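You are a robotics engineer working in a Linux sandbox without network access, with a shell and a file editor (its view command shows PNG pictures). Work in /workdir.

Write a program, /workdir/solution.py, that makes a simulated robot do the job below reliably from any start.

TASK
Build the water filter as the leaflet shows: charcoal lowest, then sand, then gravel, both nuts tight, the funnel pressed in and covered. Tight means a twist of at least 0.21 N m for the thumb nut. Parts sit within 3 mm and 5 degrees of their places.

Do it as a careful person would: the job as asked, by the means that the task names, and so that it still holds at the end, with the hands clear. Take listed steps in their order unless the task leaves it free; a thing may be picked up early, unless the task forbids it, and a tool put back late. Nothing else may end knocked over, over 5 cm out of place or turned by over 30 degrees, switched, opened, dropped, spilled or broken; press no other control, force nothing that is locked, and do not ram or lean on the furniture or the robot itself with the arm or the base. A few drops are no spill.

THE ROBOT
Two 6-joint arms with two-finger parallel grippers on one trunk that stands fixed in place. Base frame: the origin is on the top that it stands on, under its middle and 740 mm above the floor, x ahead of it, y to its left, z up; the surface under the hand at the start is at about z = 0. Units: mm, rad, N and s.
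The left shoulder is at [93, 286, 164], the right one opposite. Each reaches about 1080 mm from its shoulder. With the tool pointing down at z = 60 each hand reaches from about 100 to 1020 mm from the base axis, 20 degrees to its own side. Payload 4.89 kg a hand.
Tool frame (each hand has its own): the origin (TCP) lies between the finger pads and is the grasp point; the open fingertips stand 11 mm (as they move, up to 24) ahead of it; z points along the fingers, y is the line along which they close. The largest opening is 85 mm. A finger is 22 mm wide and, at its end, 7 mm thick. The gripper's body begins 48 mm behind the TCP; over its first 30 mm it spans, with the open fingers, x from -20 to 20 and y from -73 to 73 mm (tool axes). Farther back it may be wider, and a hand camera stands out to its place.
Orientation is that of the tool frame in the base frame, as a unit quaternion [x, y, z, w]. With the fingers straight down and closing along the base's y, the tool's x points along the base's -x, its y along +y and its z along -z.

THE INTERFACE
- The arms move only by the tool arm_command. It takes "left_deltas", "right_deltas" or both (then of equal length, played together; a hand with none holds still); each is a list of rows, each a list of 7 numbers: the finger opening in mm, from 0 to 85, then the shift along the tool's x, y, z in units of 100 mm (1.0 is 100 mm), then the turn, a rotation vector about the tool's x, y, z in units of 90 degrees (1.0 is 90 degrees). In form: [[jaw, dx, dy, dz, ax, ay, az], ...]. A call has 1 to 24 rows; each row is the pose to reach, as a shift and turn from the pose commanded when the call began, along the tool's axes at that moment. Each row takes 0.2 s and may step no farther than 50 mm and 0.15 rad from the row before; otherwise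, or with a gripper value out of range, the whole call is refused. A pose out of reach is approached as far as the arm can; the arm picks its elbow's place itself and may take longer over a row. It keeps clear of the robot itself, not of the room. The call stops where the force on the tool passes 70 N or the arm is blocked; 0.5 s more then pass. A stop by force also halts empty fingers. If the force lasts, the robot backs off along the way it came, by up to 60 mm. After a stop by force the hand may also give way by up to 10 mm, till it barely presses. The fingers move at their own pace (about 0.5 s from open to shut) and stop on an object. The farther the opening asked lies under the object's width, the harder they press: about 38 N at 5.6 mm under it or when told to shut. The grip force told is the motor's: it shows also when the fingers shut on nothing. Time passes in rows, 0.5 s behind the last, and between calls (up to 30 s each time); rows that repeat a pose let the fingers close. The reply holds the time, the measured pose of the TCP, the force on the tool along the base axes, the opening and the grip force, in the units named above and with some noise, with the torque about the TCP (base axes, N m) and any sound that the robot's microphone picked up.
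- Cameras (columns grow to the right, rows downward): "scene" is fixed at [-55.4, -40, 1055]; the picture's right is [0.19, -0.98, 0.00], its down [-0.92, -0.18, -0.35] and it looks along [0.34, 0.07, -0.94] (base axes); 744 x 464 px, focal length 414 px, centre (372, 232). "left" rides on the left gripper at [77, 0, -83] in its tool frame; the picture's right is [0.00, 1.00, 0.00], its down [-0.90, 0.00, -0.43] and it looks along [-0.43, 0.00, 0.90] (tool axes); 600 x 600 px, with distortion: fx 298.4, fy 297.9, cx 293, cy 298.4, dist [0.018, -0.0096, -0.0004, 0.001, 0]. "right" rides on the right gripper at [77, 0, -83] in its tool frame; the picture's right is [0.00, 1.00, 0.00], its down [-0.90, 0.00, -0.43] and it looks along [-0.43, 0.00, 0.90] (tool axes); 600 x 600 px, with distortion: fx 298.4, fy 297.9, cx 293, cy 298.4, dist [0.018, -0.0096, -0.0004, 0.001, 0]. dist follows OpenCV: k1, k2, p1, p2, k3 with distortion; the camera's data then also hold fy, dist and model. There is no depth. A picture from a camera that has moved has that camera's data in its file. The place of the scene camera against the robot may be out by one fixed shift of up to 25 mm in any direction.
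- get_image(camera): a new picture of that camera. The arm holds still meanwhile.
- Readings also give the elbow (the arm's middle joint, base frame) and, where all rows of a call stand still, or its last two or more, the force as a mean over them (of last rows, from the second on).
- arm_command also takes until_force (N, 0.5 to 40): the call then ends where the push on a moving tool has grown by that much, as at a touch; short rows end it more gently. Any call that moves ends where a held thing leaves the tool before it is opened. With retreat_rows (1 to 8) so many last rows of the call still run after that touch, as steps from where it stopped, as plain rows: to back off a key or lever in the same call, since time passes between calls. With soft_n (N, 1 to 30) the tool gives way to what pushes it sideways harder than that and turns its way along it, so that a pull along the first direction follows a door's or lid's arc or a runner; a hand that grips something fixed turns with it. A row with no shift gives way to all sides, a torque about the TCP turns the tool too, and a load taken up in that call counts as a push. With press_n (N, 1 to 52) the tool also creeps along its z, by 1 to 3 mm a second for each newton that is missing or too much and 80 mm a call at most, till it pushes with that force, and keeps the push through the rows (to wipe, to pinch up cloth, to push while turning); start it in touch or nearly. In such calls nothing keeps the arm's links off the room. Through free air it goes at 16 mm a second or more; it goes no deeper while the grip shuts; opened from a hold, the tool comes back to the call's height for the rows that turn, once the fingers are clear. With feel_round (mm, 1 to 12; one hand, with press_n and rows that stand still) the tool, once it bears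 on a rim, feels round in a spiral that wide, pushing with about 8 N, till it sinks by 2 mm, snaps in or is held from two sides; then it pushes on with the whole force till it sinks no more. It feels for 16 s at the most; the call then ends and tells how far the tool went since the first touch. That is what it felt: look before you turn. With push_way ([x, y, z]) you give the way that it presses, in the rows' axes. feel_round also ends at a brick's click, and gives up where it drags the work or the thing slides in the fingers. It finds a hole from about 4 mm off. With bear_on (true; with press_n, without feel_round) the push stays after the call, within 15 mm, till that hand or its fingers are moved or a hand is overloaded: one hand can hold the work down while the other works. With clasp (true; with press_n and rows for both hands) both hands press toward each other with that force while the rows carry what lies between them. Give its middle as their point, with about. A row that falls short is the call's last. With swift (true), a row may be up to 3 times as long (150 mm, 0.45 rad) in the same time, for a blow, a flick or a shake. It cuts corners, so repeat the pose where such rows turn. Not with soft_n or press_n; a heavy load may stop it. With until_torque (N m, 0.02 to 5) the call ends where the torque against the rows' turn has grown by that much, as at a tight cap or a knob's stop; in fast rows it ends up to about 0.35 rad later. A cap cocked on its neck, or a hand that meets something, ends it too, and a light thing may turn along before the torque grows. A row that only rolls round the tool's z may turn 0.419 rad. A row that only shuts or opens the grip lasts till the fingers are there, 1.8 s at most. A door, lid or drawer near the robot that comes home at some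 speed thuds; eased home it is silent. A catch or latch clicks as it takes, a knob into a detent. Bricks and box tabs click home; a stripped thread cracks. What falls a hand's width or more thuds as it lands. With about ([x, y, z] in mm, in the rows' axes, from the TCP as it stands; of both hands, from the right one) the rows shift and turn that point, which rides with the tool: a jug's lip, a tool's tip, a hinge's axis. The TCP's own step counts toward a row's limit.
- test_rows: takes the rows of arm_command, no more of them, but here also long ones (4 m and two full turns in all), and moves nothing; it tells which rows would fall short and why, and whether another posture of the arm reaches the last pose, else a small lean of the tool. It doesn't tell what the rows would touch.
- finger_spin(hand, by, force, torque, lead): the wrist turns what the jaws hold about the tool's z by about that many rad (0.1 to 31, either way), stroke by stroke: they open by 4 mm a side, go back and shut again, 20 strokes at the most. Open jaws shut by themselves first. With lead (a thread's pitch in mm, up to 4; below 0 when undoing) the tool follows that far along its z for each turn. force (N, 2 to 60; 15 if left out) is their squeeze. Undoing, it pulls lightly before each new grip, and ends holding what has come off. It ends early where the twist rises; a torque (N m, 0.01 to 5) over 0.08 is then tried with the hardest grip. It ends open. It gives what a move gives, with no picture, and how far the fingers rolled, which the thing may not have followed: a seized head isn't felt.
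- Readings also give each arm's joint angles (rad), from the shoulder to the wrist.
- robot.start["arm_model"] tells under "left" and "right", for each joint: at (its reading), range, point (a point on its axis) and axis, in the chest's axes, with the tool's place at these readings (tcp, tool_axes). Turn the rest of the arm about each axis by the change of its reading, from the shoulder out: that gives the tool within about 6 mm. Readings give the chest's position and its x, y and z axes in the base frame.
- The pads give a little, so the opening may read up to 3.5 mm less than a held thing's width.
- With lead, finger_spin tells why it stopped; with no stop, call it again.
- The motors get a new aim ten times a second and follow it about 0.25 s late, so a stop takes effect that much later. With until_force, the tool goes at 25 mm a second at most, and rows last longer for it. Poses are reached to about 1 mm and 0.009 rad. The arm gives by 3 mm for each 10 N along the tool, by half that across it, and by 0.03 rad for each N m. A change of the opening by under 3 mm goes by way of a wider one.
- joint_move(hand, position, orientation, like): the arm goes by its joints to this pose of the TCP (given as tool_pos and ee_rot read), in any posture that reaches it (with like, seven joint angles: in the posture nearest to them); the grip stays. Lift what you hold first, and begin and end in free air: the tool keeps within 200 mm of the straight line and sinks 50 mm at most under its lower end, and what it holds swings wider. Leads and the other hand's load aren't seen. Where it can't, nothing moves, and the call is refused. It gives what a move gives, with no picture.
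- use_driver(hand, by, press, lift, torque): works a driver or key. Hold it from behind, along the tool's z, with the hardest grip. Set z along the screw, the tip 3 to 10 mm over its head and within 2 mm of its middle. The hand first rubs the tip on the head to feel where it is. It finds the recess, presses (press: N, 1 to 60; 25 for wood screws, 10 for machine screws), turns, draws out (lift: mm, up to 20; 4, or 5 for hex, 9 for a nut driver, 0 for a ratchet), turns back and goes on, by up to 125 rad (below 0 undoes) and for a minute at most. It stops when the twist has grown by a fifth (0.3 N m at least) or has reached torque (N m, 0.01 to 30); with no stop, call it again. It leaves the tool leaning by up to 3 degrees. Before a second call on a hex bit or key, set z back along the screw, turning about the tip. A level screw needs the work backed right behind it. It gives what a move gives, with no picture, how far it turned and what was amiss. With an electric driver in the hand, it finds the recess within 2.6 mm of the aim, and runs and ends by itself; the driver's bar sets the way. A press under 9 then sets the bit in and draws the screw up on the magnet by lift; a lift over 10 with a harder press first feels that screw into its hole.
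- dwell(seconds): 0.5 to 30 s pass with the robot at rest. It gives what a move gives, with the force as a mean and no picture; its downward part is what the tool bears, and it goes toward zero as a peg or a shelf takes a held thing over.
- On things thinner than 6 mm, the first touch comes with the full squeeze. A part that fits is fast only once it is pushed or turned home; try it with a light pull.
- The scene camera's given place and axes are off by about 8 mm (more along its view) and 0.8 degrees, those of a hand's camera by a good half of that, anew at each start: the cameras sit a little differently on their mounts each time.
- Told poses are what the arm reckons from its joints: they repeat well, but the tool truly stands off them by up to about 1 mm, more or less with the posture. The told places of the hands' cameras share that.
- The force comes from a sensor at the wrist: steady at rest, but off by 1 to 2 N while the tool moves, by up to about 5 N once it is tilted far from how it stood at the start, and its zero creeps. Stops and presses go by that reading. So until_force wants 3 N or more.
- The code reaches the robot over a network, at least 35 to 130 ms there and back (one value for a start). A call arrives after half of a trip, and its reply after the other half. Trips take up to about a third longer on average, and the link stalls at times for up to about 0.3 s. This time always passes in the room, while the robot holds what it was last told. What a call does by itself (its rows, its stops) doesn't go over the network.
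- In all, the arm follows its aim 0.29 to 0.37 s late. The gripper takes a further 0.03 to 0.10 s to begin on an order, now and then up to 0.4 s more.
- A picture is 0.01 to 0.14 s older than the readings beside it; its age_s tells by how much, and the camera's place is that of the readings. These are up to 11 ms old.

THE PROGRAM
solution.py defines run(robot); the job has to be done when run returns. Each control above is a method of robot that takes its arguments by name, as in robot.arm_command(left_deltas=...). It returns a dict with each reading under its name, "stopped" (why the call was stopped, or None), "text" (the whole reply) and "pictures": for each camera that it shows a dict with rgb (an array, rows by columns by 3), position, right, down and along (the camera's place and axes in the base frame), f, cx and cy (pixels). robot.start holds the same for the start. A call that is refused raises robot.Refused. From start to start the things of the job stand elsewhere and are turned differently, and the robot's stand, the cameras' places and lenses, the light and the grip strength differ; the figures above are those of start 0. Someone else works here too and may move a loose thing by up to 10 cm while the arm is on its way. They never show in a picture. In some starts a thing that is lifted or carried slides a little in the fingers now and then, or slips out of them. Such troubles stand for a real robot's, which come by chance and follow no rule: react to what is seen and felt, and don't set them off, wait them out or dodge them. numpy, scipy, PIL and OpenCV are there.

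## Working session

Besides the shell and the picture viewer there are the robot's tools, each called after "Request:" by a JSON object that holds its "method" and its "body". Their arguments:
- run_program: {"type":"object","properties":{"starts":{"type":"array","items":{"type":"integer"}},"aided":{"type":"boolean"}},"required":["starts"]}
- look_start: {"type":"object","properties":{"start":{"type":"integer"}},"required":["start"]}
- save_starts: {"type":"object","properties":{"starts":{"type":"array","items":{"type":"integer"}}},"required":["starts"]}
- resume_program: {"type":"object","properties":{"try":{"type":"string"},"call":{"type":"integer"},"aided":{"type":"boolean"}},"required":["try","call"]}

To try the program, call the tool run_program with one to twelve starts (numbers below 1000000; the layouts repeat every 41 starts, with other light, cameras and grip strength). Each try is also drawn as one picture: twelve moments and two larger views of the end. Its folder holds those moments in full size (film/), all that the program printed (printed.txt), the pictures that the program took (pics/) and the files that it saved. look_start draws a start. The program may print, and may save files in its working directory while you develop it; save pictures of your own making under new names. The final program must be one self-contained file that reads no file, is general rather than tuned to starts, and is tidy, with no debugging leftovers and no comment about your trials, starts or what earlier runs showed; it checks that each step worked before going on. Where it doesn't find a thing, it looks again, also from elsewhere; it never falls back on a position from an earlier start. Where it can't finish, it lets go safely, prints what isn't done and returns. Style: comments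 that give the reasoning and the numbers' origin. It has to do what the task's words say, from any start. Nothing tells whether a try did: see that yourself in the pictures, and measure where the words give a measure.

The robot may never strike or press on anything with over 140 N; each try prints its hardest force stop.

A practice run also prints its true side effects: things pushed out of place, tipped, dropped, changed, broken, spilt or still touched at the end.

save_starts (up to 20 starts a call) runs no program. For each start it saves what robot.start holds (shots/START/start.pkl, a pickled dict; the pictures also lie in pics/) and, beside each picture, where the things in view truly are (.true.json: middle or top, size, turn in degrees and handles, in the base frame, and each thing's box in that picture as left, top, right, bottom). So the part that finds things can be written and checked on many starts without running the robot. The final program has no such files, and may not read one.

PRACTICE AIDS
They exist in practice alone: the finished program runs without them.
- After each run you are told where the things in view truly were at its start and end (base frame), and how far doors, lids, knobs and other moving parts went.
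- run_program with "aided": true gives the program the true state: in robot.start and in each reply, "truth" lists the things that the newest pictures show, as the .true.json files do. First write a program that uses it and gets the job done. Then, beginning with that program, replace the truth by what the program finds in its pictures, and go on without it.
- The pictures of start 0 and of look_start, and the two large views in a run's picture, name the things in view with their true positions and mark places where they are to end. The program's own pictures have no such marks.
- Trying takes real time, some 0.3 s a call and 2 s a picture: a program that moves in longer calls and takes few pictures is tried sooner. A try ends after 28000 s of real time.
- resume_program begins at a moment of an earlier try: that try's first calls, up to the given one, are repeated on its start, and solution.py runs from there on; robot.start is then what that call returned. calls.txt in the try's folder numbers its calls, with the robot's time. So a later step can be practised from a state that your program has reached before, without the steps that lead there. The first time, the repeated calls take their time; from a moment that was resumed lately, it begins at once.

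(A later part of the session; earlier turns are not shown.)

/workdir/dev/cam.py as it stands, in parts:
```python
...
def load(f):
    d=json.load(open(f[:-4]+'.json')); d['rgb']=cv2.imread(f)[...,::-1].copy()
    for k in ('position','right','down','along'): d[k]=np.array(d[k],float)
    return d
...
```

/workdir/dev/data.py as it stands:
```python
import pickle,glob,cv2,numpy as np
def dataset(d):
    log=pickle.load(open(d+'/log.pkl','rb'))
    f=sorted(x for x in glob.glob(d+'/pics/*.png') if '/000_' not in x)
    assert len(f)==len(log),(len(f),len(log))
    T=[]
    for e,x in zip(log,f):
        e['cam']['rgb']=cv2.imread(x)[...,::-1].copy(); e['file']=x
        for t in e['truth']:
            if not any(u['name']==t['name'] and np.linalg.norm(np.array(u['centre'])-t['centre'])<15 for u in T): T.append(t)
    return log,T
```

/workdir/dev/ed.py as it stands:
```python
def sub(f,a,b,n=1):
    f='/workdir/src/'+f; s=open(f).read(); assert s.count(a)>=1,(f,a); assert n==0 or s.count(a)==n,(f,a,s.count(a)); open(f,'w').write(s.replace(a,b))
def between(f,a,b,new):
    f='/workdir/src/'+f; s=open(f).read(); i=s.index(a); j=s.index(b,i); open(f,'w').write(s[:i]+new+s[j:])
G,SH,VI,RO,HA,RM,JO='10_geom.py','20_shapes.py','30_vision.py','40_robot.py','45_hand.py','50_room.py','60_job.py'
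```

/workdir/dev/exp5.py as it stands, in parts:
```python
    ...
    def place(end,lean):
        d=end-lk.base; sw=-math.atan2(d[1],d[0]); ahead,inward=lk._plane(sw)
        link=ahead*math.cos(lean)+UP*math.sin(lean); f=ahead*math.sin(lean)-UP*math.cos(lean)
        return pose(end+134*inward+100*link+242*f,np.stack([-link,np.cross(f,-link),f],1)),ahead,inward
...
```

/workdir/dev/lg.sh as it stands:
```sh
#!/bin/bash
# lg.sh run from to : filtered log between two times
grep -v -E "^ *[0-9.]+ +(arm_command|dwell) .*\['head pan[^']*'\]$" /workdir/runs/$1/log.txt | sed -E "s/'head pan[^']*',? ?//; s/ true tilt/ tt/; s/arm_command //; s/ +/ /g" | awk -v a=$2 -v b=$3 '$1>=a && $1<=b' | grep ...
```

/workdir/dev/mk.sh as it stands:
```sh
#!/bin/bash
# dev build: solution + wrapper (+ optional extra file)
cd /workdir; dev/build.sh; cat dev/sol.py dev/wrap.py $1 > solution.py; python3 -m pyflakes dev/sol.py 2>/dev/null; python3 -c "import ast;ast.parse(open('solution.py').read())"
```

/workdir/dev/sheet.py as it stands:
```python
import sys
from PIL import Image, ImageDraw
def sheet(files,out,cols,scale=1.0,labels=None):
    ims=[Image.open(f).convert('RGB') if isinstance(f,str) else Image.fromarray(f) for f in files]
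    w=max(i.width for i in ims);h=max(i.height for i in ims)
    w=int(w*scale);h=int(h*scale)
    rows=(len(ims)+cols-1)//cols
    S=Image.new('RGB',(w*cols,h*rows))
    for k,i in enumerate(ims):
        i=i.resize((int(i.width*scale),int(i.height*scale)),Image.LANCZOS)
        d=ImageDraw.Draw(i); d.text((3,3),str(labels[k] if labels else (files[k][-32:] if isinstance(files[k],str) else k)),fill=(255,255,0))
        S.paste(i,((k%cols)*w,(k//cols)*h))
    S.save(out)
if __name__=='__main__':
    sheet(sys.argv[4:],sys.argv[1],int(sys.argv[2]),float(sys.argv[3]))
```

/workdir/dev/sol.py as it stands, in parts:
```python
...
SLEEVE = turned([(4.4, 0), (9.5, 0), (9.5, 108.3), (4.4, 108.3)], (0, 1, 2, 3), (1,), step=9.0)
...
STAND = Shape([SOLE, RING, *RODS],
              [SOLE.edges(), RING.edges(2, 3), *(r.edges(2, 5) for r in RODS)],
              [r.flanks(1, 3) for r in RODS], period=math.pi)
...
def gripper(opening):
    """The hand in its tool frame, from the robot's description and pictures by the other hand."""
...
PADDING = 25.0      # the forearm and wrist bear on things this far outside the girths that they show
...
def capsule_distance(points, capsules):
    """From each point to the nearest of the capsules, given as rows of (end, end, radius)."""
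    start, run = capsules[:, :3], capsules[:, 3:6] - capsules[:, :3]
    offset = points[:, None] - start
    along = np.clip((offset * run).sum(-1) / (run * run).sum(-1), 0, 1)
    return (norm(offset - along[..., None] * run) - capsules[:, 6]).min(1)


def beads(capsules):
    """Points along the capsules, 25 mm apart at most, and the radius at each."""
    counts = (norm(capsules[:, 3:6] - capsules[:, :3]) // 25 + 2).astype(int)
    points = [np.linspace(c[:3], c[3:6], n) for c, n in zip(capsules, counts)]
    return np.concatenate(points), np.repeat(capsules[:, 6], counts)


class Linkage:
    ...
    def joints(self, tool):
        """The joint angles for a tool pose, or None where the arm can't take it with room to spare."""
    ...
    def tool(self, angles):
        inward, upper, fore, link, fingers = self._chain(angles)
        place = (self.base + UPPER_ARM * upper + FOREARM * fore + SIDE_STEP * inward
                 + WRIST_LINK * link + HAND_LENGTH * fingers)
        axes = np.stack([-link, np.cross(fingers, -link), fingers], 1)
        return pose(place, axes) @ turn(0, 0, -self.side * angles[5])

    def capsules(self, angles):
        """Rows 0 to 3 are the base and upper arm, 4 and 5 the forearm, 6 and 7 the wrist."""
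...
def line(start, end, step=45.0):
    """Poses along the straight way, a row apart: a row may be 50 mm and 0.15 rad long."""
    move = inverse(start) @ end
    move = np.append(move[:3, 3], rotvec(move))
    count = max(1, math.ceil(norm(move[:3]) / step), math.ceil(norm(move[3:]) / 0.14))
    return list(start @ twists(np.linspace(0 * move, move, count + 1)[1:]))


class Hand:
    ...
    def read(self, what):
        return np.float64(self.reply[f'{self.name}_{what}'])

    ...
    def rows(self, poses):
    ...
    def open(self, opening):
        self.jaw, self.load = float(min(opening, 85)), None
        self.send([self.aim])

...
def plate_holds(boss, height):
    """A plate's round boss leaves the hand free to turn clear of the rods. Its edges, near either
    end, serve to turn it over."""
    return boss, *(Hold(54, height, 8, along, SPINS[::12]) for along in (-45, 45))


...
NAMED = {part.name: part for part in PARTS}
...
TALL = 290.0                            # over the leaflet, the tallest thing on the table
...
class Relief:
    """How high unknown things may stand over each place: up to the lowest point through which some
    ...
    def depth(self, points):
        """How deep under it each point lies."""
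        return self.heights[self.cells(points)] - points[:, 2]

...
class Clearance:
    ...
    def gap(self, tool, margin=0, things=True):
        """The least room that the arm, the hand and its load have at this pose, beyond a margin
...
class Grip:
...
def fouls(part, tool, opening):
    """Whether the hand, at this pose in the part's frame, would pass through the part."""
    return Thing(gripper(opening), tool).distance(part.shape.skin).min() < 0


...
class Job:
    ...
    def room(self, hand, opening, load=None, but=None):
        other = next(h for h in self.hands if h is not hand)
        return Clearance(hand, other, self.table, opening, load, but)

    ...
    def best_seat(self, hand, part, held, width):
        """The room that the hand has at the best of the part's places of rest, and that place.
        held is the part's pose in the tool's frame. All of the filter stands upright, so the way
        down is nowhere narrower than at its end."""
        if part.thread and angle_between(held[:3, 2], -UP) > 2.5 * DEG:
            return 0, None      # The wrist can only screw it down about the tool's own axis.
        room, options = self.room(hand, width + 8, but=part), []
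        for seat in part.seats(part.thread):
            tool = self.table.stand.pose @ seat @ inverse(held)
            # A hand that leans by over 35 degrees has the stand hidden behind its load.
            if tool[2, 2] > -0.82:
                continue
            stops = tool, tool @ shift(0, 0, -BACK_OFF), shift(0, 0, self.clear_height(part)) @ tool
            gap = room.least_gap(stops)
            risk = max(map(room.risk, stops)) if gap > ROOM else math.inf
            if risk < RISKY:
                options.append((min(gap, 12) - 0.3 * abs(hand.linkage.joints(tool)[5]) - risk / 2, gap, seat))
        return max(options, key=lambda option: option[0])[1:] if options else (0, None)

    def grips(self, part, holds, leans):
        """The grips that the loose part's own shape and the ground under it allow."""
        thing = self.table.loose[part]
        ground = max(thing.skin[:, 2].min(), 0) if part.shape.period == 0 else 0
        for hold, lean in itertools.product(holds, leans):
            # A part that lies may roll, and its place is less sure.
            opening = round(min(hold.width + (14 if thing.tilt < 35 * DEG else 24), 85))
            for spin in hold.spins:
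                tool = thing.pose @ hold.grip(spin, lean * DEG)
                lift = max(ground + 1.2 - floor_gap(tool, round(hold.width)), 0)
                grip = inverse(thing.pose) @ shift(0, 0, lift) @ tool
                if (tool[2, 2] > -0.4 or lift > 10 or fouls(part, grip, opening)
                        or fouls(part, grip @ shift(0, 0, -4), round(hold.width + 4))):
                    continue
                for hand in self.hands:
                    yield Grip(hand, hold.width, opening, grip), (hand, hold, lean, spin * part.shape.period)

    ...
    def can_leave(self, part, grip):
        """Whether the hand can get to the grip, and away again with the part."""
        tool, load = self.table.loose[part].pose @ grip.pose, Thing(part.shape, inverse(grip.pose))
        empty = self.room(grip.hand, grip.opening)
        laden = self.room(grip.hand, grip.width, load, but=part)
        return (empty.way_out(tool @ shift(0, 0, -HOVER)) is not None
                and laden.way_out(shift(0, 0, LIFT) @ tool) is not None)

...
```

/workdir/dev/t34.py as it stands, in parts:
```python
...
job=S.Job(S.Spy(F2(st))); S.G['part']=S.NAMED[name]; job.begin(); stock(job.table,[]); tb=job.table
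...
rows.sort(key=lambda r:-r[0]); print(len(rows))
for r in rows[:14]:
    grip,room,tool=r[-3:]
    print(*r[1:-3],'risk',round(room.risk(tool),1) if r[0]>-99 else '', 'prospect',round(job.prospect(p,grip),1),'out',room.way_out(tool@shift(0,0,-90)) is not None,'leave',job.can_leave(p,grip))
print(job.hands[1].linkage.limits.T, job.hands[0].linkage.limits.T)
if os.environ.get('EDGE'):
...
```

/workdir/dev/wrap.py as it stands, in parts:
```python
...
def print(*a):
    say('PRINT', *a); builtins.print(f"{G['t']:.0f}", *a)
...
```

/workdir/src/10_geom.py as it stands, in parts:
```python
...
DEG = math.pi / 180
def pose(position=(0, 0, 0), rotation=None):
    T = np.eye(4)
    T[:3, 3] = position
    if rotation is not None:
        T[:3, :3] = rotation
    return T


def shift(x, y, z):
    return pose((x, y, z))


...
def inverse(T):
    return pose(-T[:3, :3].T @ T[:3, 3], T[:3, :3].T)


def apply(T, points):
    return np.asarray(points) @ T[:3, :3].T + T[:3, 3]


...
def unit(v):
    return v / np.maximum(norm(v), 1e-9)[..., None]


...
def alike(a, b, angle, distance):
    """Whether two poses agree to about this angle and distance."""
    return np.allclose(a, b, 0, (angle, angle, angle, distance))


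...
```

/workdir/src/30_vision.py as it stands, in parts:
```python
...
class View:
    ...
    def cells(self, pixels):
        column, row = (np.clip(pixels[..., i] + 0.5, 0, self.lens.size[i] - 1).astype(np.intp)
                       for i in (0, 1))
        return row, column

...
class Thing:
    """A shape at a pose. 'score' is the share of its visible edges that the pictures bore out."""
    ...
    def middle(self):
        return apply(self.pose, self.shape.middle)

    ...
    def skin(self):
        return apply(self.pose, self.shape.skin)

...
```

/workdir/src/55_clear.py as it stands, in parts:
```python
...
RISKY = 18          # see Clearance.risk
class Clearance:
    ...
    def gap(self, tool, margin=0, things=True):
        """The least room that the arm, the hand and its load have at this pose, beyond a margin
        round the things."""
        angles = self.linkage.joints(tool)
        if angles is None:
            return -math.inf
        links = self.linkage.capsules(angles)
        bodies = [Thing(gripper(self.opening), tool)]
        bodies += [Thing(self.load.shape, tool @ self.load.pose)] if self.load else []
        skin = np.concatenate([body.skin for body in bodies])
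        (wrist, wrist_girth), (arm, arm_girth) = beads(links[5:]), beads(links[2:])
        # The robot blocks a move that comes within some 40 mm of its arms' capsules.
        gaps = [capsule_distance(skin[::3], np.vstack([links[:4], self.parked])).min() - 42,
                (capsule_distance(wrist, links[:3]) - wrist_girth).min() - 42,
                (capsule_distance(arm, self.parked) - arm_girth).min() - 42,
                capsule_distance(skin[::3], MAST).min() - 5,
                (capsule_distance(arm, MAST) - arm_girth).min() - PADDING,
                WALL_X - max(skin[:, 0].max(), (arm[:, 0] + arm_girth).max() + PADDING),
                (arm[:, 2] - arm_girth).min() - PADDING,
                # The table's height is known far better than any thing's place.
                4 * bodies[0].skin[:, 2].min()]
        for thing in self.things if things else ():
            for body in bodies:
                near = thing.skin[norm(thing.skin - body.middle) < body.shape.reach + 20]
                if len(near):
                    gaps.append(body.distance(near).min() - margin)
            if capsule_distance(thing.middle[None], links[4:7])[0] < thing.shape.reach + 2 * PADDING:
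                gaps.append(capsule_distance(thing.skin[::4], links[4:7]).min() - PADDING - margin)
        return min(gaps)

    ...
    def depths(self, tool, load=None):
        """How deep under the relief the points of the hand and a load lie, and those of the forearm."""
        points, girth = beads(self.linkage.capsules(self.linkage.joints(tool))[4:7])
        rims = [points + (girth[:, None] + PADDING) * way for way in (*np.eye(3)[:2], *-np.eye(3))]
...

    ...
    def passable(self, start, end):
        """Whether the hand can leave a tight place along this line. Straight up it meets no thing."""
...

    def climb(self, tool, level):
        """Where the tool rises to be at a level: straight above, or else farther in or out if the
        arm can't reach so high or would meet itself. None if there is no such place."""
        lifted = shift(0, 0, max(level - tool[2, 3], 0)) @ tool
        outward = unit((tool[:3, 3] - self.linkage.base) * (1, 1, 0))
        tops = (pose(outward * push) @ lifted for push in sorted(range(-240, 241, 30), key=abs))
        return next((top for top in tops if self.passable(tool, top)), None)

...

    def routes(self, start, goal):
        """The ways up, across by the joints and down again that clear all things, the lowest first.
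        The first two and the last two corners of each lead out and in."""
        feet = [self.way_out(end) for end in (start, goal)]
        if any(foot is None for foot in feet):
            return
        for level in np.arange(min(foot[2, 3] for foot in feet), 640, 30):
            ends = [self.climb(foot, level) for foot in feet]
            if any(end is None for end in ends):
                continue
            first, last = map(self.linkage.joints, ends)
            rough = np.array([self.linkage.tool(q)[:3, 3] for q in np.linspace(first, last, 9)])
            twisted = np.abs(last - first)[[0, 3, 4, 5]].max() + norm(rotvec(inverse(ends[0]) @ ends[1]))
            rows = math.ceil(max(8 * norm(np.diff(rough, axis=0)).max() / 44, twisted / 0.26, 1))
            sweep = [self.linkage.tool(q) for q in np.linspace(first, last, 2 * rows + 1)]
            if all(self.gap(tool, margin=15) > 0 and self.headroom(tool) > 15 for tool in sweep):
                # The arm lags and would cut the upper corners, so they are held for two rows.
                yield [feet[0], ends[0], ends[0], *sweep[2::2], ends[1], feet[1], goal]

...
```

View /workdir/view/a.png

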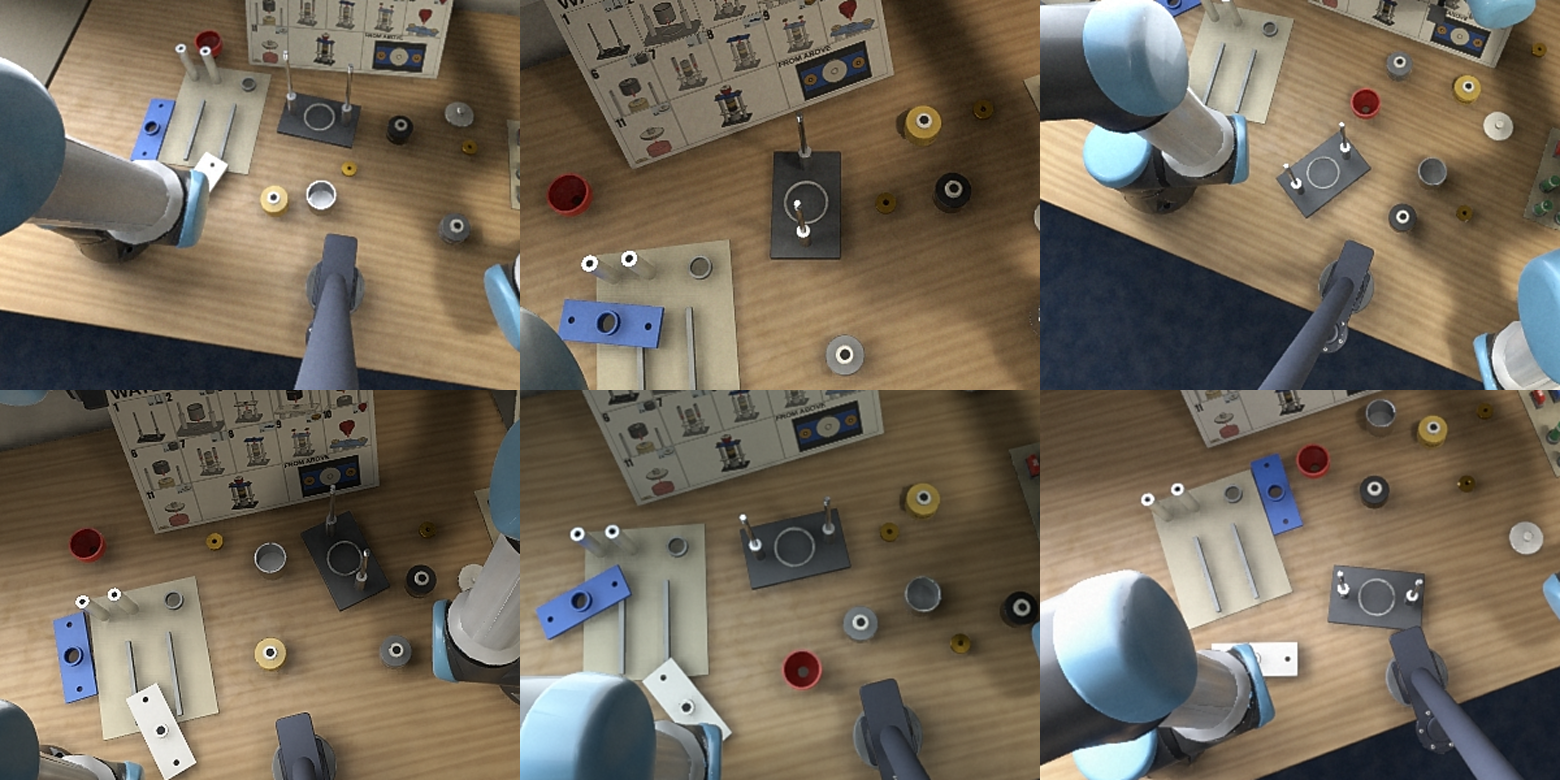

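```bash
cd /workdir/dev; cat > /tmp/e3.py <<'EOF'
from ed import *
sub(JO,"""                if (tool[2, 2] > -0.4 or lift > 10 or fouls(part, grip, opening)
                        or fouls(part, grip @ shift(0, 0, -4), round(hold.width + 4))):
                    continue
                for hand in self.hands:
                    yield Grip(hand, hold.width, opening, grip), (hand, hold, lean, spin * part.shape.period)""",
"""                if tool[2, 2] < -0.4 and lift < 10 and not fouls(part, grip, round(hold.width + 14)):
                    for hand in self.hands:
                        yield Grip(hand, hold.width, opening, grip), (hand, hold, lean, spin * part.shape.period)""")
EOF
PYTHONPATH=. python3 /tmp/e3.py; ./mk.sh; cat > /tmp/patch34.py <<'EOF'
s=open('/workdir/dev/t34.py').read()
s=s[:s.index("print(job.hands[1].linkage.limits.T")]
s=s.replace("for r in rows[:14]:","""import builtins
def parts(room,tool):
    got=[]; S.min=lambda *a,**k:(got.append(a[0]),builtins.min(*a,**k))[1]; room.gap(tool); del S.min
    return np.array(got[-1][:8]).round() if got else None
for r in rows[:int(os.environ.get('N',8))]:""").replace("'leave',job.can_leave(p,grip))","'leave',job.can_leave(p,grip),parts(room,tool))")
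open('/workdir/dev/t34.py','w').write(s)
EOF
python3 /tmp/patch34.py; python3 t34.py 16 'spout plate' & python3 t34.py 37 'top plate' 019_start37 79 > /tmp/b; wait; cat /tmp/b
```

```text
[214.8 441.3  16.8] 24.25723750465744 x axis [4.6 8.9 0.4] z [-3.8  1.5  9.1] [((216.0, 440.0, 17.0), 25)]
88
left 54 45 45 -180 [ 2.8 37.6 51.6] 2.8 [-0.5 -7.3 -6.8] risk 39.4 prospect 0 out True leave False [ 23.  69. 607. 479. 330. 401.  68.   3.]
left 54 45 -60 0 [ 0.2 59.  82. ] 0.2 [-2.  -8.5 -4.9] risk 60.7 prospect 0 out True leave False [ 41. 110. 656. 473. 317. 359.  40.   0.]
left 54 45 -45 0 [-2.9 28.8 45.9] -2.9 [-0.5 -7.3 -6.8] risk 39.4 prospect 0 out True leave False [ -3.  69. 607. 471. 330. 401.  68.   3.]
left 54 45 30 180 [-18.8  -4.1   5. ] -18.8 [ 1.  -5.7 -8.1] risk 25.0 prospect 0 out True leave False [-19.  19. 500. 476. 222. 423.  87.   5.]
left 54 45 -30 0 [-47.9 -27.3   2.8] -47.9 [ 1.  -5.7 -8.1] risk 25.0 prospect 0 out True leave False [-48.  19. 500. 453. 222. 423.  87.   5.]
right 24 0.0 75 45 [-38.2 -44.8 -62.2] 4.8 [-1.4  8.6 -4.8] risk 50.2 prospect -26 out True leave False [  7. 224.  66. 277.  69. 299.   6.   5.]
right 54 45 45 0 [-74.2 -74.4 -91.9] -74.2 [ 5.9  5.2 -6.1] risk 166.4 prospect 0 out False leave False [-72. 259. -74. 321. -43. 436.  40.   2.]
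right 54 45 30 0 [-92.  -92.1 -92.6] -92.0 [ 5.6  3.1 -7.7] risk 167.8 prospect 0 out False leave False [-83. 255. -92. 339. -43. 431.  81.   4.]
[171.  315.5  20.5] 20.505978255947593 x axis [5.7 8.2 0.4] z [-3.1  1.7  9.4] [((172.0, 304.0, 24.0), 11)]
150
left 32 0.0 75 135 [ 4.8 40.  62.3] 4.8 [-8.3 -2.4 -5. ] risk 22.8 prospect -26 out True leave True [ 24.  77. 527. 279. 202. 247.  50.   5.]
right 54 -45 15 0 [-7.3 -6.1 -6.3] -7.3 [ 4.4  0.5 -9. ] risk 0.4 prospect 26 out True leave True [ -7. 253.   7. 152.  31. 486.  89.   7.]
right 54 -45 -15 -180 [-11.6 -23.2 -24.1] -11.6 [ 4.4  0.5 -9. ] risk 0.4 prospect 26 out False leave False [-12. 253.   7. 187.  31. 486.  89.   7.]
right 32 0.0 15 90 [-22.9 -26.4 -25.2] -22.9 [ 1.  -0.2 -9.9] risk 0.5 prospect 21.3 out False leave False [-23. 251.  -7. 244.  30. 394.  89.  78.]
right 32 0.0 15 45 [-24.8 -28.1 -27. ] -24.8 [ 2.6  0.8 -9.6] risk 0.0 prospect 20.9 out False leave False [-25. 253.  -8. 217.  30. 430.  89.  51.]
right 32 0.0 15 30 [-24.7 -30.5 -29.9] -24.7 [ 3.2  0.9 -9.4] risk 0.0 prospect 21.3 out False leave False [-25. 253. -13. 201.  26. 443.  89.  42.]
right 32 0.0 15 135 [-23.5 -31.2 -31.9] -23.5 [ 0.5 -2.2 -9.7] risk 1.3 prospect 20.9 out False leave False [-22. 250. -24. 264.  11. 381.  89.  57.]
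right 54 45 45 0 [-34.5 -29.9 -14.2] -34.5 [ 6.2  4.6 -6.4] risk 2.7 prospect -inf out False leave False [-34. 249.   2. 198. -16. 478.  51.   4.]
```

```bash
cd /workdir/dev; cat > /tmp/e4.py <<'EOF'
from ed import *
sub('55_clear.py',"""        # The robot blocks a move that comes within some 40 mm of its arms' capsules.
        gaps = [capsule_distance(skin[::3], np.vstack([links[:4], self.parked])).min() - 42,
""","""        # The robot blocks a move that brings a hand or an arm within some 40 mm of the arms' capsules.
        gaps = [min(capsule_distance(body.skin[::3], np.vstack([links[:4], self.parked])).min() - least
                    for body, least in zip(bodies, (42, 20))),
""")
EOF
PYTHONPATH=. python3 /tmp/e4.py; ./mk.sh; sed -i 's/got\[-1\]\[:8\]/list(got[-1])[:8]/' t34.py; N=3 python3 t34.py 16 'spout plate'; grep -E "PRINT|survey|grip " ../runs/019_start16/log.txt | cut -c1-150 | head; cat > t35.py <<'EOF'
"""t35.py layouts: relief maps"""
from tools import *
ims=[]
for st in sys.argv[1:]:
    stand,loose,H,truth=pickle.load(open(f'/workdir/cache/{st}.pkl','rb')); r=Relief()
    im=cv2.applyColorMap((H/TALL*255).astype(np.uint8),cv2.COLORMAP_JET); im[H==0]=255
    for n,P in [('stand',stand),*loose.items()]: im[r.cells(Thing(STAND if n=='stand' else NAMED[n].shape,P).skin)]=(0,0,0)
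    im[r.cells(np.array([[60,420,0],[60,-420,0]]))]=(255,0,255)
    ims.append(cv2.resize(im[::-1,::-1],None,fx=5,fy=5,interpolation=cv2.INTER_NEAREST))
cv2.imwrite('/workdir/view/a.png',np.vstack([np.hstack(ims[i:i+2]) for i in range(0,len(ims),2)]))
EOF
python3 t35.py 16 37 7 3
```

```text
[214.8 441.3  16.8] 24.25723750465744 x axis [4.6 8.9 0.4] z [-3.8  1.5  9.1] [((216.0, 440.0, 17.0), 25)]
88
left 54 45 45 -180 [ 2.8 37.6 51.6] 2.8 [-0.5 -7.3 -6.8] risk 39.4 prospect 0 out True leave False [ 23.  69. 607. 479. 330. 401.  68.   3.]
left 54 45 -60 0 [ 0.2 59.  82. ] 0.2 [-2.  -8.5 -4.9] risk 60.7 prospect 0 out True leave False [ 41. 110. 656. 473. 317. 359.  40.   0.]
left 54 45 -45 0 [-2.9 28.8 45.9] -2.9 [-0.5 -7.3 -6.8] risk 39.4 prospect 0 out True leave False [ -3.  69. 607. 471. 330. 401.  68.   3.]
  13.9 survey:cup pic 0
  87.2    grip right w 54 spin 45 lean 0 tool lean 0 risk 0.0 prospect 26 cpu 0.6
 141.0 PRINT cup: it was let fall
 141.0 survey:cup pic 13
 213.3    grip left w 54 spin -60 lean 0 tool lean 0 risk 0.0 prospect 26 cpu 0.5
 271.5    grip left w 54 spin -180 lean 45 tool lean 47 risk 0.6 prospect 0 cpu 0.3
 308.9 PRINT spout plate: there is no free place to put it
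 308.9 PRINT spout plate: there is no free place to put it
 308.9 PRINT spout plate: there is no free place to put it
 308.9 PRINT spout plate: there is no free place to put it
```

View /workdir/view/a.png

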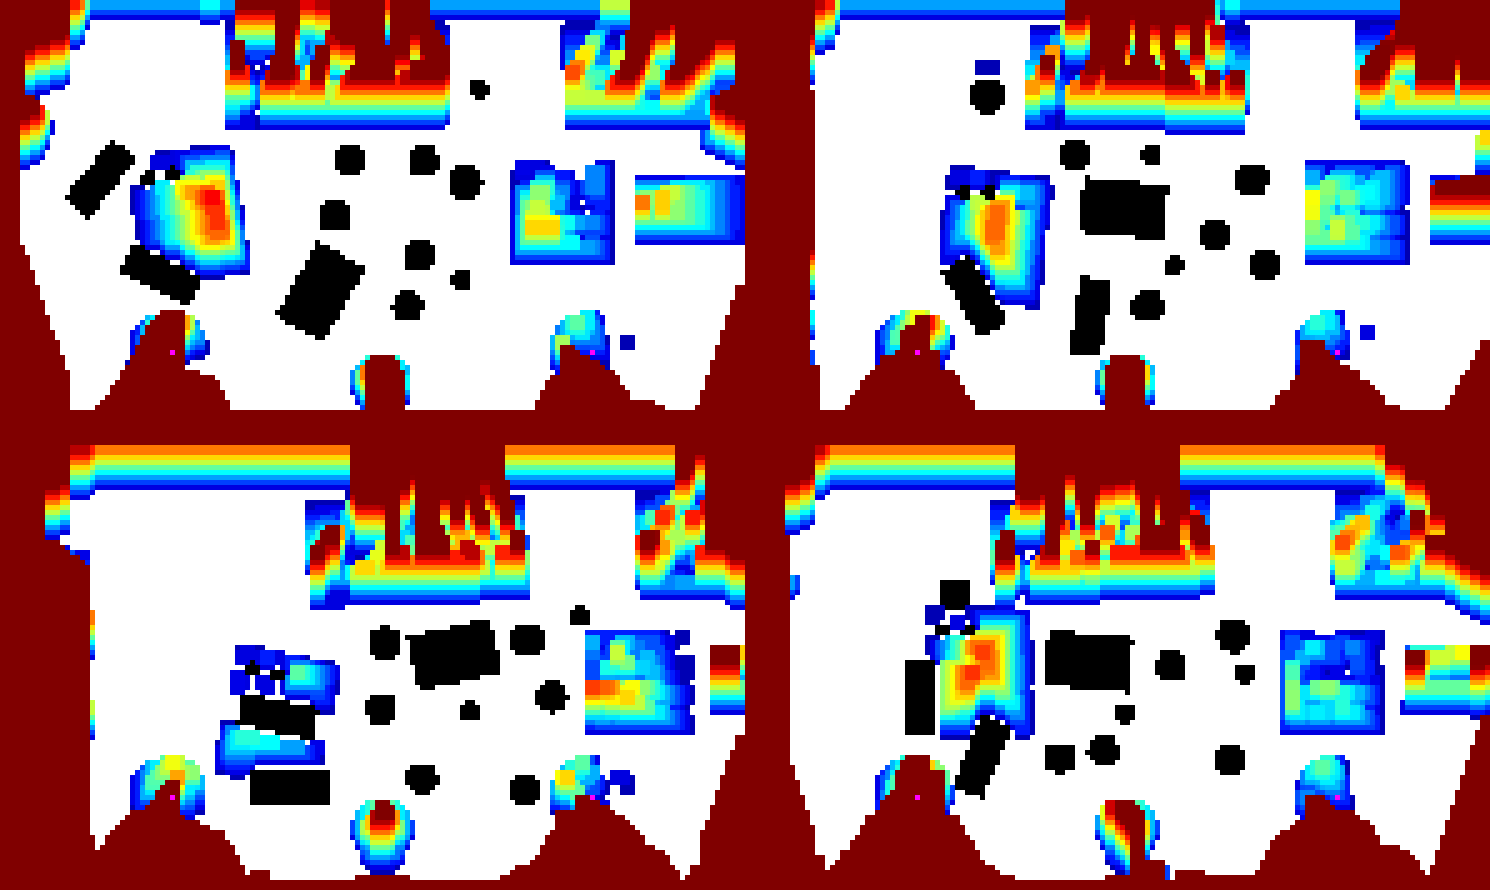

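```bash
cd /workdir/dev; cat > /tmp/e5.py <<'EOF'
from ed import *
C='55_clear.py'
between(C,"    def depths(","    def passable",'''    def points(self, tool, load=None):
        """Points on the hand and on a load, and points round the forearm and wrist."""
        middles, girth = beads(self.linkage.capsules(self.linkage.joints(tool))[4:7])
        rims = [middles + (girth[:, None] + PADDING) * way for way in (*np.eye(3)[:2], *-np.eye(3))]
        skins = [gripper(self.opening).skin] + ([load.skin] if load else [])
        return apply(tool, np.vstack(skins)), np.vstack(rims)

    def headroom(self, tool):
        return -self.relief.depth(np.vstack(self.points(tool, self.load))).max()

    def risk(self, tool):
        """How likely unknown things are in the way: about 1 with the fingertips among low clutter,
        and RISKY with the wrist at a leaflet. Those stand beyond x = 400, and the wrist feels no touch."""
        hand, arm = self.points(tool)
        overall = np.maximum(self.relief.depth(np.vstack([hand, arm])), 0).mean()
        wrist = self.relief.depth(arm[arm[:, 0] > 400]).max(initial=0)
        return 4 * overall + 0.4 * wrist + RISKY * any(alike(tool, bump, 0.3, 60) for bump in self.hand.bumps)

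''')
EOF
PYTHONPATH=. python3 /tmp/e5.py; ./mk.sh; cat >> t34.py <<'EOF'
if os.environ.get('OUT'):
    grip,room,tool=rows[0][-3:]; room=job.room(grip.hand,grip.width,S.Thing(p.shape,inverse(grip.pose)),but=p); tool=shift(0,0,35)@tool
    for back in (0,90,180):
        foot=tool@shift(0,0,-back); print(back,foot[:3,3],[(round(room.gap(t,8),1),round(room.risk(t),1)) for t in S.line(tool,foot)])
        print('   up',[(round(t[2,3]),round(room.gap(t,8,False))) for t in S.line(foot,shift(0,0,330-foot[2,3])@foot) if room.gap(t)>-999], parts(room,shift(0,0,150)@foot))
EOF
OUT=1 N=2 python3 t34.py 16 'spout plate'
```

```text
[214.8 441.3  16.8] 24.25723750465744 x axis [4.6 8.9 0.4] z [-3.8  1.5  9.1] [((216.0, 440.0, 17.0), 25)]
88
left 54 45 45 -180 [ 2.8 37.6 51.6] 2.8 [-0.5 -7.3 -6.8] risk 0.6 prospect 0 out True leave False [ 23.  69. 607. 479. 330. 401.  68.   3.]
left 54 45 -60 0 [ 0.2 59.  82. ] 0.2 [-2.  -8.5 -4.9] risk 2.9 prospect 0 out True leave False [ 41. 110. 656. 473. 317. 359.  40.   0.]
0 [235.5 490.7  71.5] [(np.float64(9.1), np.float64(0.2))]
   up [(115, -23), (158, -66), (201, -76), (244, -64), (287, -46), (330, -27)] [-69. 117. 463. 389. 191. 401.  89. 745.]
90 [240.1 556.8 132.4] [(np.float64(-7.1), np.float64(0.4)), (np.float64(-20.6), np.float64(12.3))]
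   up [(172, -42), (211, -30), (251, -15), (290, -4), (330, 8)] [ -6. 185. 519. 467. 246. 396.  89. 988.]
180 [244.7 623.  193.3] [(np.float64(-7.1), np.float64(0.4)), (np.float64(-20.6), np.float64(12.3)), (np.float64(-9.2), np.float64(21.0)), (np.float64(22.0), np.float64(33.6))]
   up [(227, 32), (262, 39), (296, 44), (330, 49)] [  51.  233.  581.  534.  304.  392.   89. 1232.]
```

```bash
cd /workdir/dev; python3 - <<'EOF'
s=open('t34.py').read(); s=s[:s.index("    for back in (0,90,180):")]
s+='''    out=unit((tool[:3,3]-room.linkage.base)*(1,1,0))
    for back,push in itertools.product((0,90,180),(0,50,100,150)):
        foot=pose(out*push)@tool@shift(0,0,-back); L=S.line(tool,foot); U=S.line(foot,shift(0,0,330-foot[2,3])@foot)
        g=[room.gap(t,8) for t in L]
        print(back,push,foot[:3,3],'gap',round(min(g)),'risk',round(max(room.risk(t) for t in L)) if min(g)>-999 else '','up',min(room.gap(t,8,False) for t in U))
'''
open('t34.py','w').write(s)
EOF
OUT=1 N=1 python3 t34.py 16 'spout plate' & OUT=1 N=5 python3 t34.py 39 'top plate' >/tmp/b; wait; cat /tmp/b
```

```text
[214.8 441.3  16.8] 24.25723750465744 x axis [4.6 8.9 0.4] z [-3.8  1.5  9.1] [((216.0, 440.0, 17.0), 25)]
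88
left 54 45 45 -180 [ 2.8 37.6 51.6] 2.8 [-0.5 -7.3 -6.8] risk 0.6 prospect 0 out True leave False [ 23.  69. 607. 479. 330. 401.  68.   3.]
0 0 [235.5 490.7  71.5] gap 9 risk 0 up -75.62186688984586
0 50 [281.8 509.4  71.5] gap 22 risk 0 up -45.569430927368074
0 100 [328.2 528.1  71.5] gap 25 risk 0 up 8.112298441981551
0 150 [374.6 546.8  71.5] gap 19 risk 26 up 64.67907024827065
90 0 [240.1 556.8 132.4] gap -21 risk 12 up -42.01781400924996
90 50 [286.5 575.5 132.4] gap 3 risk 15 up 7.263710787849547
90 100 [332.8 594.2 132.4] gap 10 risk 33 up 59.805737312011075
90 150 [379.2 613.  132.4] gap 14 risk 64 up 89.0
180 0 [244.7 623.  193.3] gap -21 risk 34 up 32.18067883393057
180 50 [291.1 641.7 193.3] gap -7 risk 40 up 72.36873231013425
180 100 [337.5 660.4 193.3] gap 3 risk 51 up 89.0
180 150 [383.9 679.1 193.3] gap 7 risk 67 up 89.0
[183.8 339.5  23.7] 11.625403989652748 x axis [-4.9  8.5 -2. ] z [-0.9  1.8  9.8] [((184.0, 339.0, 24.0), 12)]
160
left 54 -45 30 0 [27.8 45.7 57.5] 27.8 [-1.7  2.7 -9.5] risk 1.5 prospect 26 out True leave True [ 39.  28. 539. 237. 186. 392.  89.  78.]
right 54 -45 15 0 [26.9 34.1 39.1] 31.4 [ -0.4   0.5 -10. ] risk 0.9 prospect 26 out True leave True [ 31. 252.  54. 247.  59. 338.  89.  89.]
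left 54 -45 -30 -180 [20.5 32.4 53.8] 20.5 [-1.7  2.7 -9.5] risk 1.6 prospect 26 out True leave True [ 20.  28. 539. 238. 186. 392.  89.  78.]
left 54 -45 -45 -180 [15.4 40.6 45.9] 49.7 [-2.8  4.7 -8.3] risk 10.4 prospect -26 out True leave True [ 50.  79. 492. 229. 192. 363.  89.  70.]
left 32 0.0 60 90 [ 4.8 23.5 43.7] 4.8 [-7.  -5.2 -4.8] risk 1.0 prospect -26 out True leave True [ 10.  58. 556. 315. 235. 269.  50.   5.]
0 0 [208.5 297.2  74.6] gap -8 risk 0 up -8.294746993404587
0 50 [247.  265.3  74.6] gap 8 risk 20 up 40.091238714540964
0 100 [285.6 233.4  74.6] gap -8 risk 30 up 88.68128331736472
0 150 [324.1 201.6  74.6] gap -12 risk 32 up 89.30000000000001
90 0 [223.4 273.  160. ] gap 4 risk 0 up 15.41349995993113
90 50 [262.  241.1 160. ] gap 16 risk 4 up 64.13568236333899
90 100 [300.5 209.3 160. ] gap 19 risk 11 up 89.30000000000001
90 150 [339.  177.4 160. ] gap 13 risk 16 up 89.30000000000001
180 0 [238.4 248.9 245.4] gap 4 risk 0 up 61.20404442703213
180 50 [276.9 217.  245.4] gap 12 risk 1 up 89.30000000000001
180 100 [315.5 185.1 245.4] gap 16 risk 4 up 89.30000000000001
180 150 [354.  153.3 245.4] gap 20 risk 8 up 89.30000000000001
```

```bash
cd /workdir/dev; cat > /tmp/e6.py <<'EOF'
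from ed import *
C='55_clear.py'
between(C,"    def climb(","    def routes(",'''    def outward(self, tool, distance):
        return pose(distance * unit((tool[:3, 3] - self.linkage.base) * (1, 1, 0))) @ tool

    def climb(self, tool, level):
        """Where the tool rises to be at a level: straight above, or else farther in or out if the
        arm can't reach so high or would meet itself. None if there is no such place."""
        lifted = shift(0, 0, max(level - tool[2, 3], 0)) @ tool
        tops = (self.outward(lifted, push) for push in sorted(range(-240, 241, 30), key=abs))
        return next((top for top in tops if self.passable(tool, top)), None)

    def way_out(self, tool):
        """From where the hand can rise over all things: right there or, if it is under its own
        shoulder, farther out or back along its fingers. None if it can't get away."""
        feet = (self.outward(tool @ shift(0, 0, -back), push) for back in (0, 90, 180) for push in (0, 50, 100))
        return next((foot for foot in feet
                     if self.passable(tool, foot) and self.climb(foot, TALL + 40) is not None), None)

''')
sub(JO,"""            return 0, None      # The wrist can only screw it down about the tool's own axis.
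""","""            return 0, None      # The wrist can only screw it down about the tool's own axis.
        if part.shape.period and width > part.holds[0].width + 5:
            return 0, None      # A plate that is held by its edges hides the stand.
""")
sub(RM,"for along in (-45, 45))","for along in (-56, -32, 32, 56))")
EOF
PYTHONPATH=. python3 /tmp/e6.py; ./mk.sh; N=3 python3 t34.py 37 'top plate' 019_start37 79; cat > allsmoke.sh <<'EOF'
#!/bin/bash
# allsmoke.sh layouts...: condensed smoke results
cd /workdir/dev; printf '%s\n' "$@" | xargs -P2 -I{} sh -c 'python3 smoke.py {} > /tmp/smoke_{}.txt 2>&1'
for s in "$@"; do echo "== $s: $(grep -a -E 'grip |set_down|PRINT|rror' /tmp/smoke_$s.txt | awk '/ grip /&&!/PRINT/{ if ($9!=0 || $12>10 || $14>4 || $16<12) printf "[%s w%s l%s tl%s r%s p%s] ",substr($3,1,1),$5,$9,$12,$14,$16; next} /set_down/{printf "SET(%s) ",$2;next} {$1="";$2=""; printf "%s; ",$0}')"; done
EOF
chmod +x allsmoke.sh; time ./allsmoke.sh 16 39 37 7 3 21 1 4 23 25 28 34
```

```text
[171.  315.5  20.5] 20.505978255947593 x axis [5.7 8.2 0.4] z [-3.1  1.7  9.4] [((172.0, 304.0, 24.0), 11)]
190
left 32 0.0 75 135 [ 4.8 40.  62.3] 4.8 [-8.3 -2.4 -5. ] risk 22.8 prospect -26 out True leave True [ 24.  77. 527. 279. 202. 247.  50.   5.]
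right 54 -32 15 0 [-17.7 -15.5 -14.5] -17.7 [ 4.4  0.5 -9. ] risk 0.3 prospect 0 out True leave False [-18. 253.  -3. 164.  26. 480.  89.   7.]
right 32 0.0 15 90 [-22.9 -26.4 -25.2] -22.9 [ 1.  -0.2 -9.9] risk 0.5 prospect 21.3 out False leave False [-23. 251.  -7. 244.  30. 394.  89.  78.]
== 16: [l w54 l45 tl47 r0.7 p0] SET(set_down:spout)   The filter is built.; 
== 39: [r w20 l0 tl0 r9.1 p26] [r w54 l15 tl3 r0.6 p-26] SET(set_down:top)   The filter is built.; 
== 37: [r w20 l0 tl0 r10.8 p26] [r w32 l15 tl18 r0.3 p21.3]   The filter is built.; 
== 7: [r w54 l0 tl20 r0.0 p0] SET(set_down:spout) [r w52 l15 tl15 r0.0 p0] SET(set_down:charcoal) [r w52 l30 tl30 r0.0 p17.8]   The filter is built.; 
== 3: [r w54 l0 tl7 r2.8 p0] SET(set_down:spout) [l w20 l15 tl15 r4.9 p26] [l w32 l15 tl19 r0.6 p21.3]   The filter is built.; 
== 21: [l w54 l30 tl37 r1.6 p0] SET(set_down:spout) [l w20 l15 tl15 r1.0 p26]   The filter is built.; 
== 1: [l w20 l15 tl15 r3.1 p26] [r w32 l15 tl8 r0.0 p21.3] [r w30 l15 tl15 r0.4 p0] SET(set_down:first)   The filter is built.; 
== 4:   The filter is built.; 
== 23: [l w52 l15 tl15 r0.0 p26] [r w30 l45 tl45 r0.0 p0] SET(set_down:second) [r w59 l30 tl30 r0.0 p15.0]   The filter is built.; 
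== 25: [r w30 l45 tl45 r0.0 p0] SET(set_down:second)   The filter is built.; 
== 28: [l w52 l15 tl15 r0.0 p26] [r w20 l120 tl30 r13.9 p-26] SET(set_down:first) [l w20 l30 tl60 r2.3 p26]   The filter is built.; 
== 34: [l w24 l0 tl12 r0.0 p26]   The filter is built.; 
real	4m24.965s
user	8m24.830s
sys	0m14.472s
```

```bash
cd /workdir/dev; ./lg.sh 019_start37 480 830 170 | grep -v "route\|stand 0" | head -50; python3 - <<'EOF'
from tools import *
stand,loose,H,truth=pickle.load(open('/workdir/cache/28.pkl','rb'))
for n in ('first sleeve','second sleeve'):
    t=Thing(SLEEVE,loose[n]); print(t.middle.round(),round(t.tilt/DEG))
print([(t['centre'],t['tilt']) for t in truth if 'sleeve' in t['name']])
EOF
python3 t9.py 014_start28 0
```

```text
 496.0 hover gravel 0.50 at [ 294.3 -173.7 21.4] tilt 0.0 | err [-0.7 1.3 -0.6] tt 0 moved [ 0.2 -0.2 -0. ] [-0. 0. 0.]
 505.9 shut 52.1 18.7 [ 294.6 -173.8 30.4] F [-1. 0.4 1. ]
 508.2 insert:gravel pic 42
 514.0 load gravel 0.43 at [346.8 9. 272.7] tilt 0.1 | err [-1.2 1. -0.3] tt 0 moved [ 0.6 0.2 -0. ] [-0. 0. -0.]
 514.0 slid? gravel 0.44 at [347.8 10. 271.8] tilt 1.3 | err [-0.2 2. -1.2] tt 0 moved [-1.4 0.2 0.9] [-0. 1.3 -0. ]
 520.9 load gravel 0.43 at [346.4 8.9 196.3] tilt 0.1 | err [-1.6 0.9 -0.7] tt 0 moved [-0.1 -0.1 -0. ] [-0. 0. 0.]
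 520.9 slid? gravel 0.47 at [347.1 9.8 195.5] tilt 1.4 | err [-0.9 1.8 -1.5] tt 0 moved [-1.2 0.3 0.7] [ 0. 1.3 -0. ]
 527.9 {'until_force': 5} [347.0, 8.6, 190.6] F [-1.2, -0.4, 0.7] w 52.1 ['stopped in row 4 (right hand): TOUCH']
 527.9 lower True height -0.3
 530.9 inspect:gravel pic 44
 533.0 off [ 0. 0.7 -0.6] gravel 0.60 at [346.8 9.4 180.8] tilt 0.3 | err [-1.2 1.4 -1.2] tt 0
 533.0 grasp:first sleeve pic 45
 533.0 grip right w 20 spin 30 lean 0 tool lean 0 risk 13.2 prospect 26 cpu 9.3
 555.9 hover first sleeve 0.46 at [376.8 275.9 60.1] tilt 0.0 | err [-1.2 0.9 1.1] tt 0 moved [1.3 0.2 0. ] [-0. -0. -0.]
 565.0 shut 19.5 18.6 [377.5 276.1 109.1] F [-0.6 -0.3 1. ]
 567.2 insert:first sleeve pic 46
 572.6 load first sleeve 0.49 at [351.9 64.1 304.7] tilt 0.2 | err [-2.1 0.1 0.7] tt 0 moved [1.3 0. 0. ] [ 0. -0.3 0. ]
 572.6 slid? first sleeve 0.49 at [351.6 63.8 306.2] tilt 0.3 | err [-2.4 -0.2 2.2] tt 0 moved [ 0.4 0.1 -1.4] [ 0. -0.1 0. ]
 577.5 load first sleeve 0.37 at [353.2 66.3 284.6] tilt 0.1 | err [-0.8 1.3 -0.4] tt 0 moved [-0.7 -0.1 -0. ] [0. 0.3 0. ]
 577.5 slid? first sleeve 0.40 at [352.5 65.5 286. ] tilt 0.2 | err [-1.5 0.5 1. ] tt 0 moved [ 1.1 0. -1.3] [ 0. -0.3 0. ]
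 592.5 {'until_force': 5} [353.7, 65.1, 191.8] F [4.0, -1.7, 0.9] w 18.5 ['stopped in row 9 (right hand): TOUCH']
 592.5 lower True height 0.4
 596.3 inspect:first sleeve pic 48
 597.8 off [-0.6 -1.8 3.2] first sleeve 0.42 at [351.7 63.3 144.7] tilt 0.4 | err [-1.3 0.3 2.7] tt 0
 597.8 grasp:second sleeve pic 49
 597.8 grip left w 20 spin 15 lean 0 tool lean 0 risk 0.9 prospect 26 cpu 0.5
 625.9 hover second sleeve 0.44 at [383.8 325.3 60. ] tilt 0.0 | err [-1.2 0.3 1. ] tt 0 moved [ 0.5 -0.5 0. ] [-0. 0. -0.]
 635.1 shut 18.5 16.6 [383.4 325.2 109.6] F [-0.2 -0.1 0.6]
 637.6 insert:second sleeve pic 50
 643.7 load second sleeve 0.45 at [339.5 -44.2 305.9] tilt 0.2 | err [-1.5 2.8 0.9] tt 0 moved [ 1.6 0.6 -0. ] [-0. 0.1 -0. ]
 643.7 slid? second sleeve 0.47 at [339.2 -43.4 307. ] tilt 0.1 | err [-1.8 3.6 2. ] tt 0 moved [ 0.9 0.1 -1.1] [-0. -0.2 -0. ]
 648.1 load second sleeve 0.46 at [340.5 -46.9 285.1] tilt 0.6 | err [-1.5 2.1 1.1] tt 0 moved [-0.3 -0. 0. ] [-0. -0.3 -0. ]
 648.1 slid? second sleeve 0.46 at [340.4 -46.7 285.4] tilt 0.6 | err [-1.6 2.3 1.4] tt 0 moved [ 0.3 0. -0.3] [-0. 0. -0.]
 661.9 {'until_force': 5} [341.9, -48.1, 192.8] F [0.2, -0.2, 0.7] w 18.5 ['stopped in row 8 (left hand): TOUCH']
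 661.9 lower True height 1.2
 664.8 inspect:second sleeve pic 52
 666.1 off [-0.1 0.7 2.9] second sleeve 0.47 at [341.2 -45.5 144.8] tilt 0.4 | err [-0.8 3.5 2.8] tt 0
 666.1 grasp:top plate pic 53
 666.1 grip right w 32 spin 90 lean 15 tool lean 18 risk 1.0 prospect 21.3 cpu 0.7
 710.4 hover top plate 0.75 at [170.1 304.6 23.3] tilt 11.3 | err [-0.9 0.6 -0.7] tt 11 dyaw -0.4 moved [ 0.1 1.2 -0.3] [-0. -0. -0.]
 718.9 {'until_force': 4} [169.2, 299.5, 45.7] F [-1.0, -0.3, 0.1] w 45.9 ['stopped in row 10 (right hand): TOUCH']
 721.2 shut 32.7 20.8 [168.7 297.7 47.3] F [-1.5 -0.3 -0.7]
 723.5 insert:top plate pic 54
 726.4 {} [185.9, 281.3, 265.2] F [-1.2, 0.1, 0.2] w 38.3 ['heard: thud']
 726.4 INJECT top plate [185.9 281.3 265.2]
 728.0 PRINT top plate: it was let fall
 728.0 survey:top plate pic 54
 820.0 cands top plate [(1.01, [173.0, 308.0, 23.0], 11)]
 820.0 top plate 0.81 at [172.5 307.8 23.2] tilt 11.3 | err [-0.5 1.8 -0.8] tt 12 dyaw -0.0
 820.0 grasp:top plate pic 66
[305. 179.  10.] 90
[445. 216.  60.] 0
[([445.0, 215.0, 59.0], 0), ([445.0, 165.0, 59.0], 0)]
014_start28 sand 0.68 t0; top plate 0.68 t9; funnel 0.71 t0; nut 0.70 t0; nut 0.65 t0; charcoal 0.73 t0; gravel 0.73 t0; spout plate 0.65 t0; sleeve 0.46 t0; sleeve 0.52 ![ 530.7 -230.5   18.5] err[  85.7 -395.5  -40.5] tilt 90/0; lid 0.68 t0; cup 0.77 t0
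   n 12 cpu 81
```

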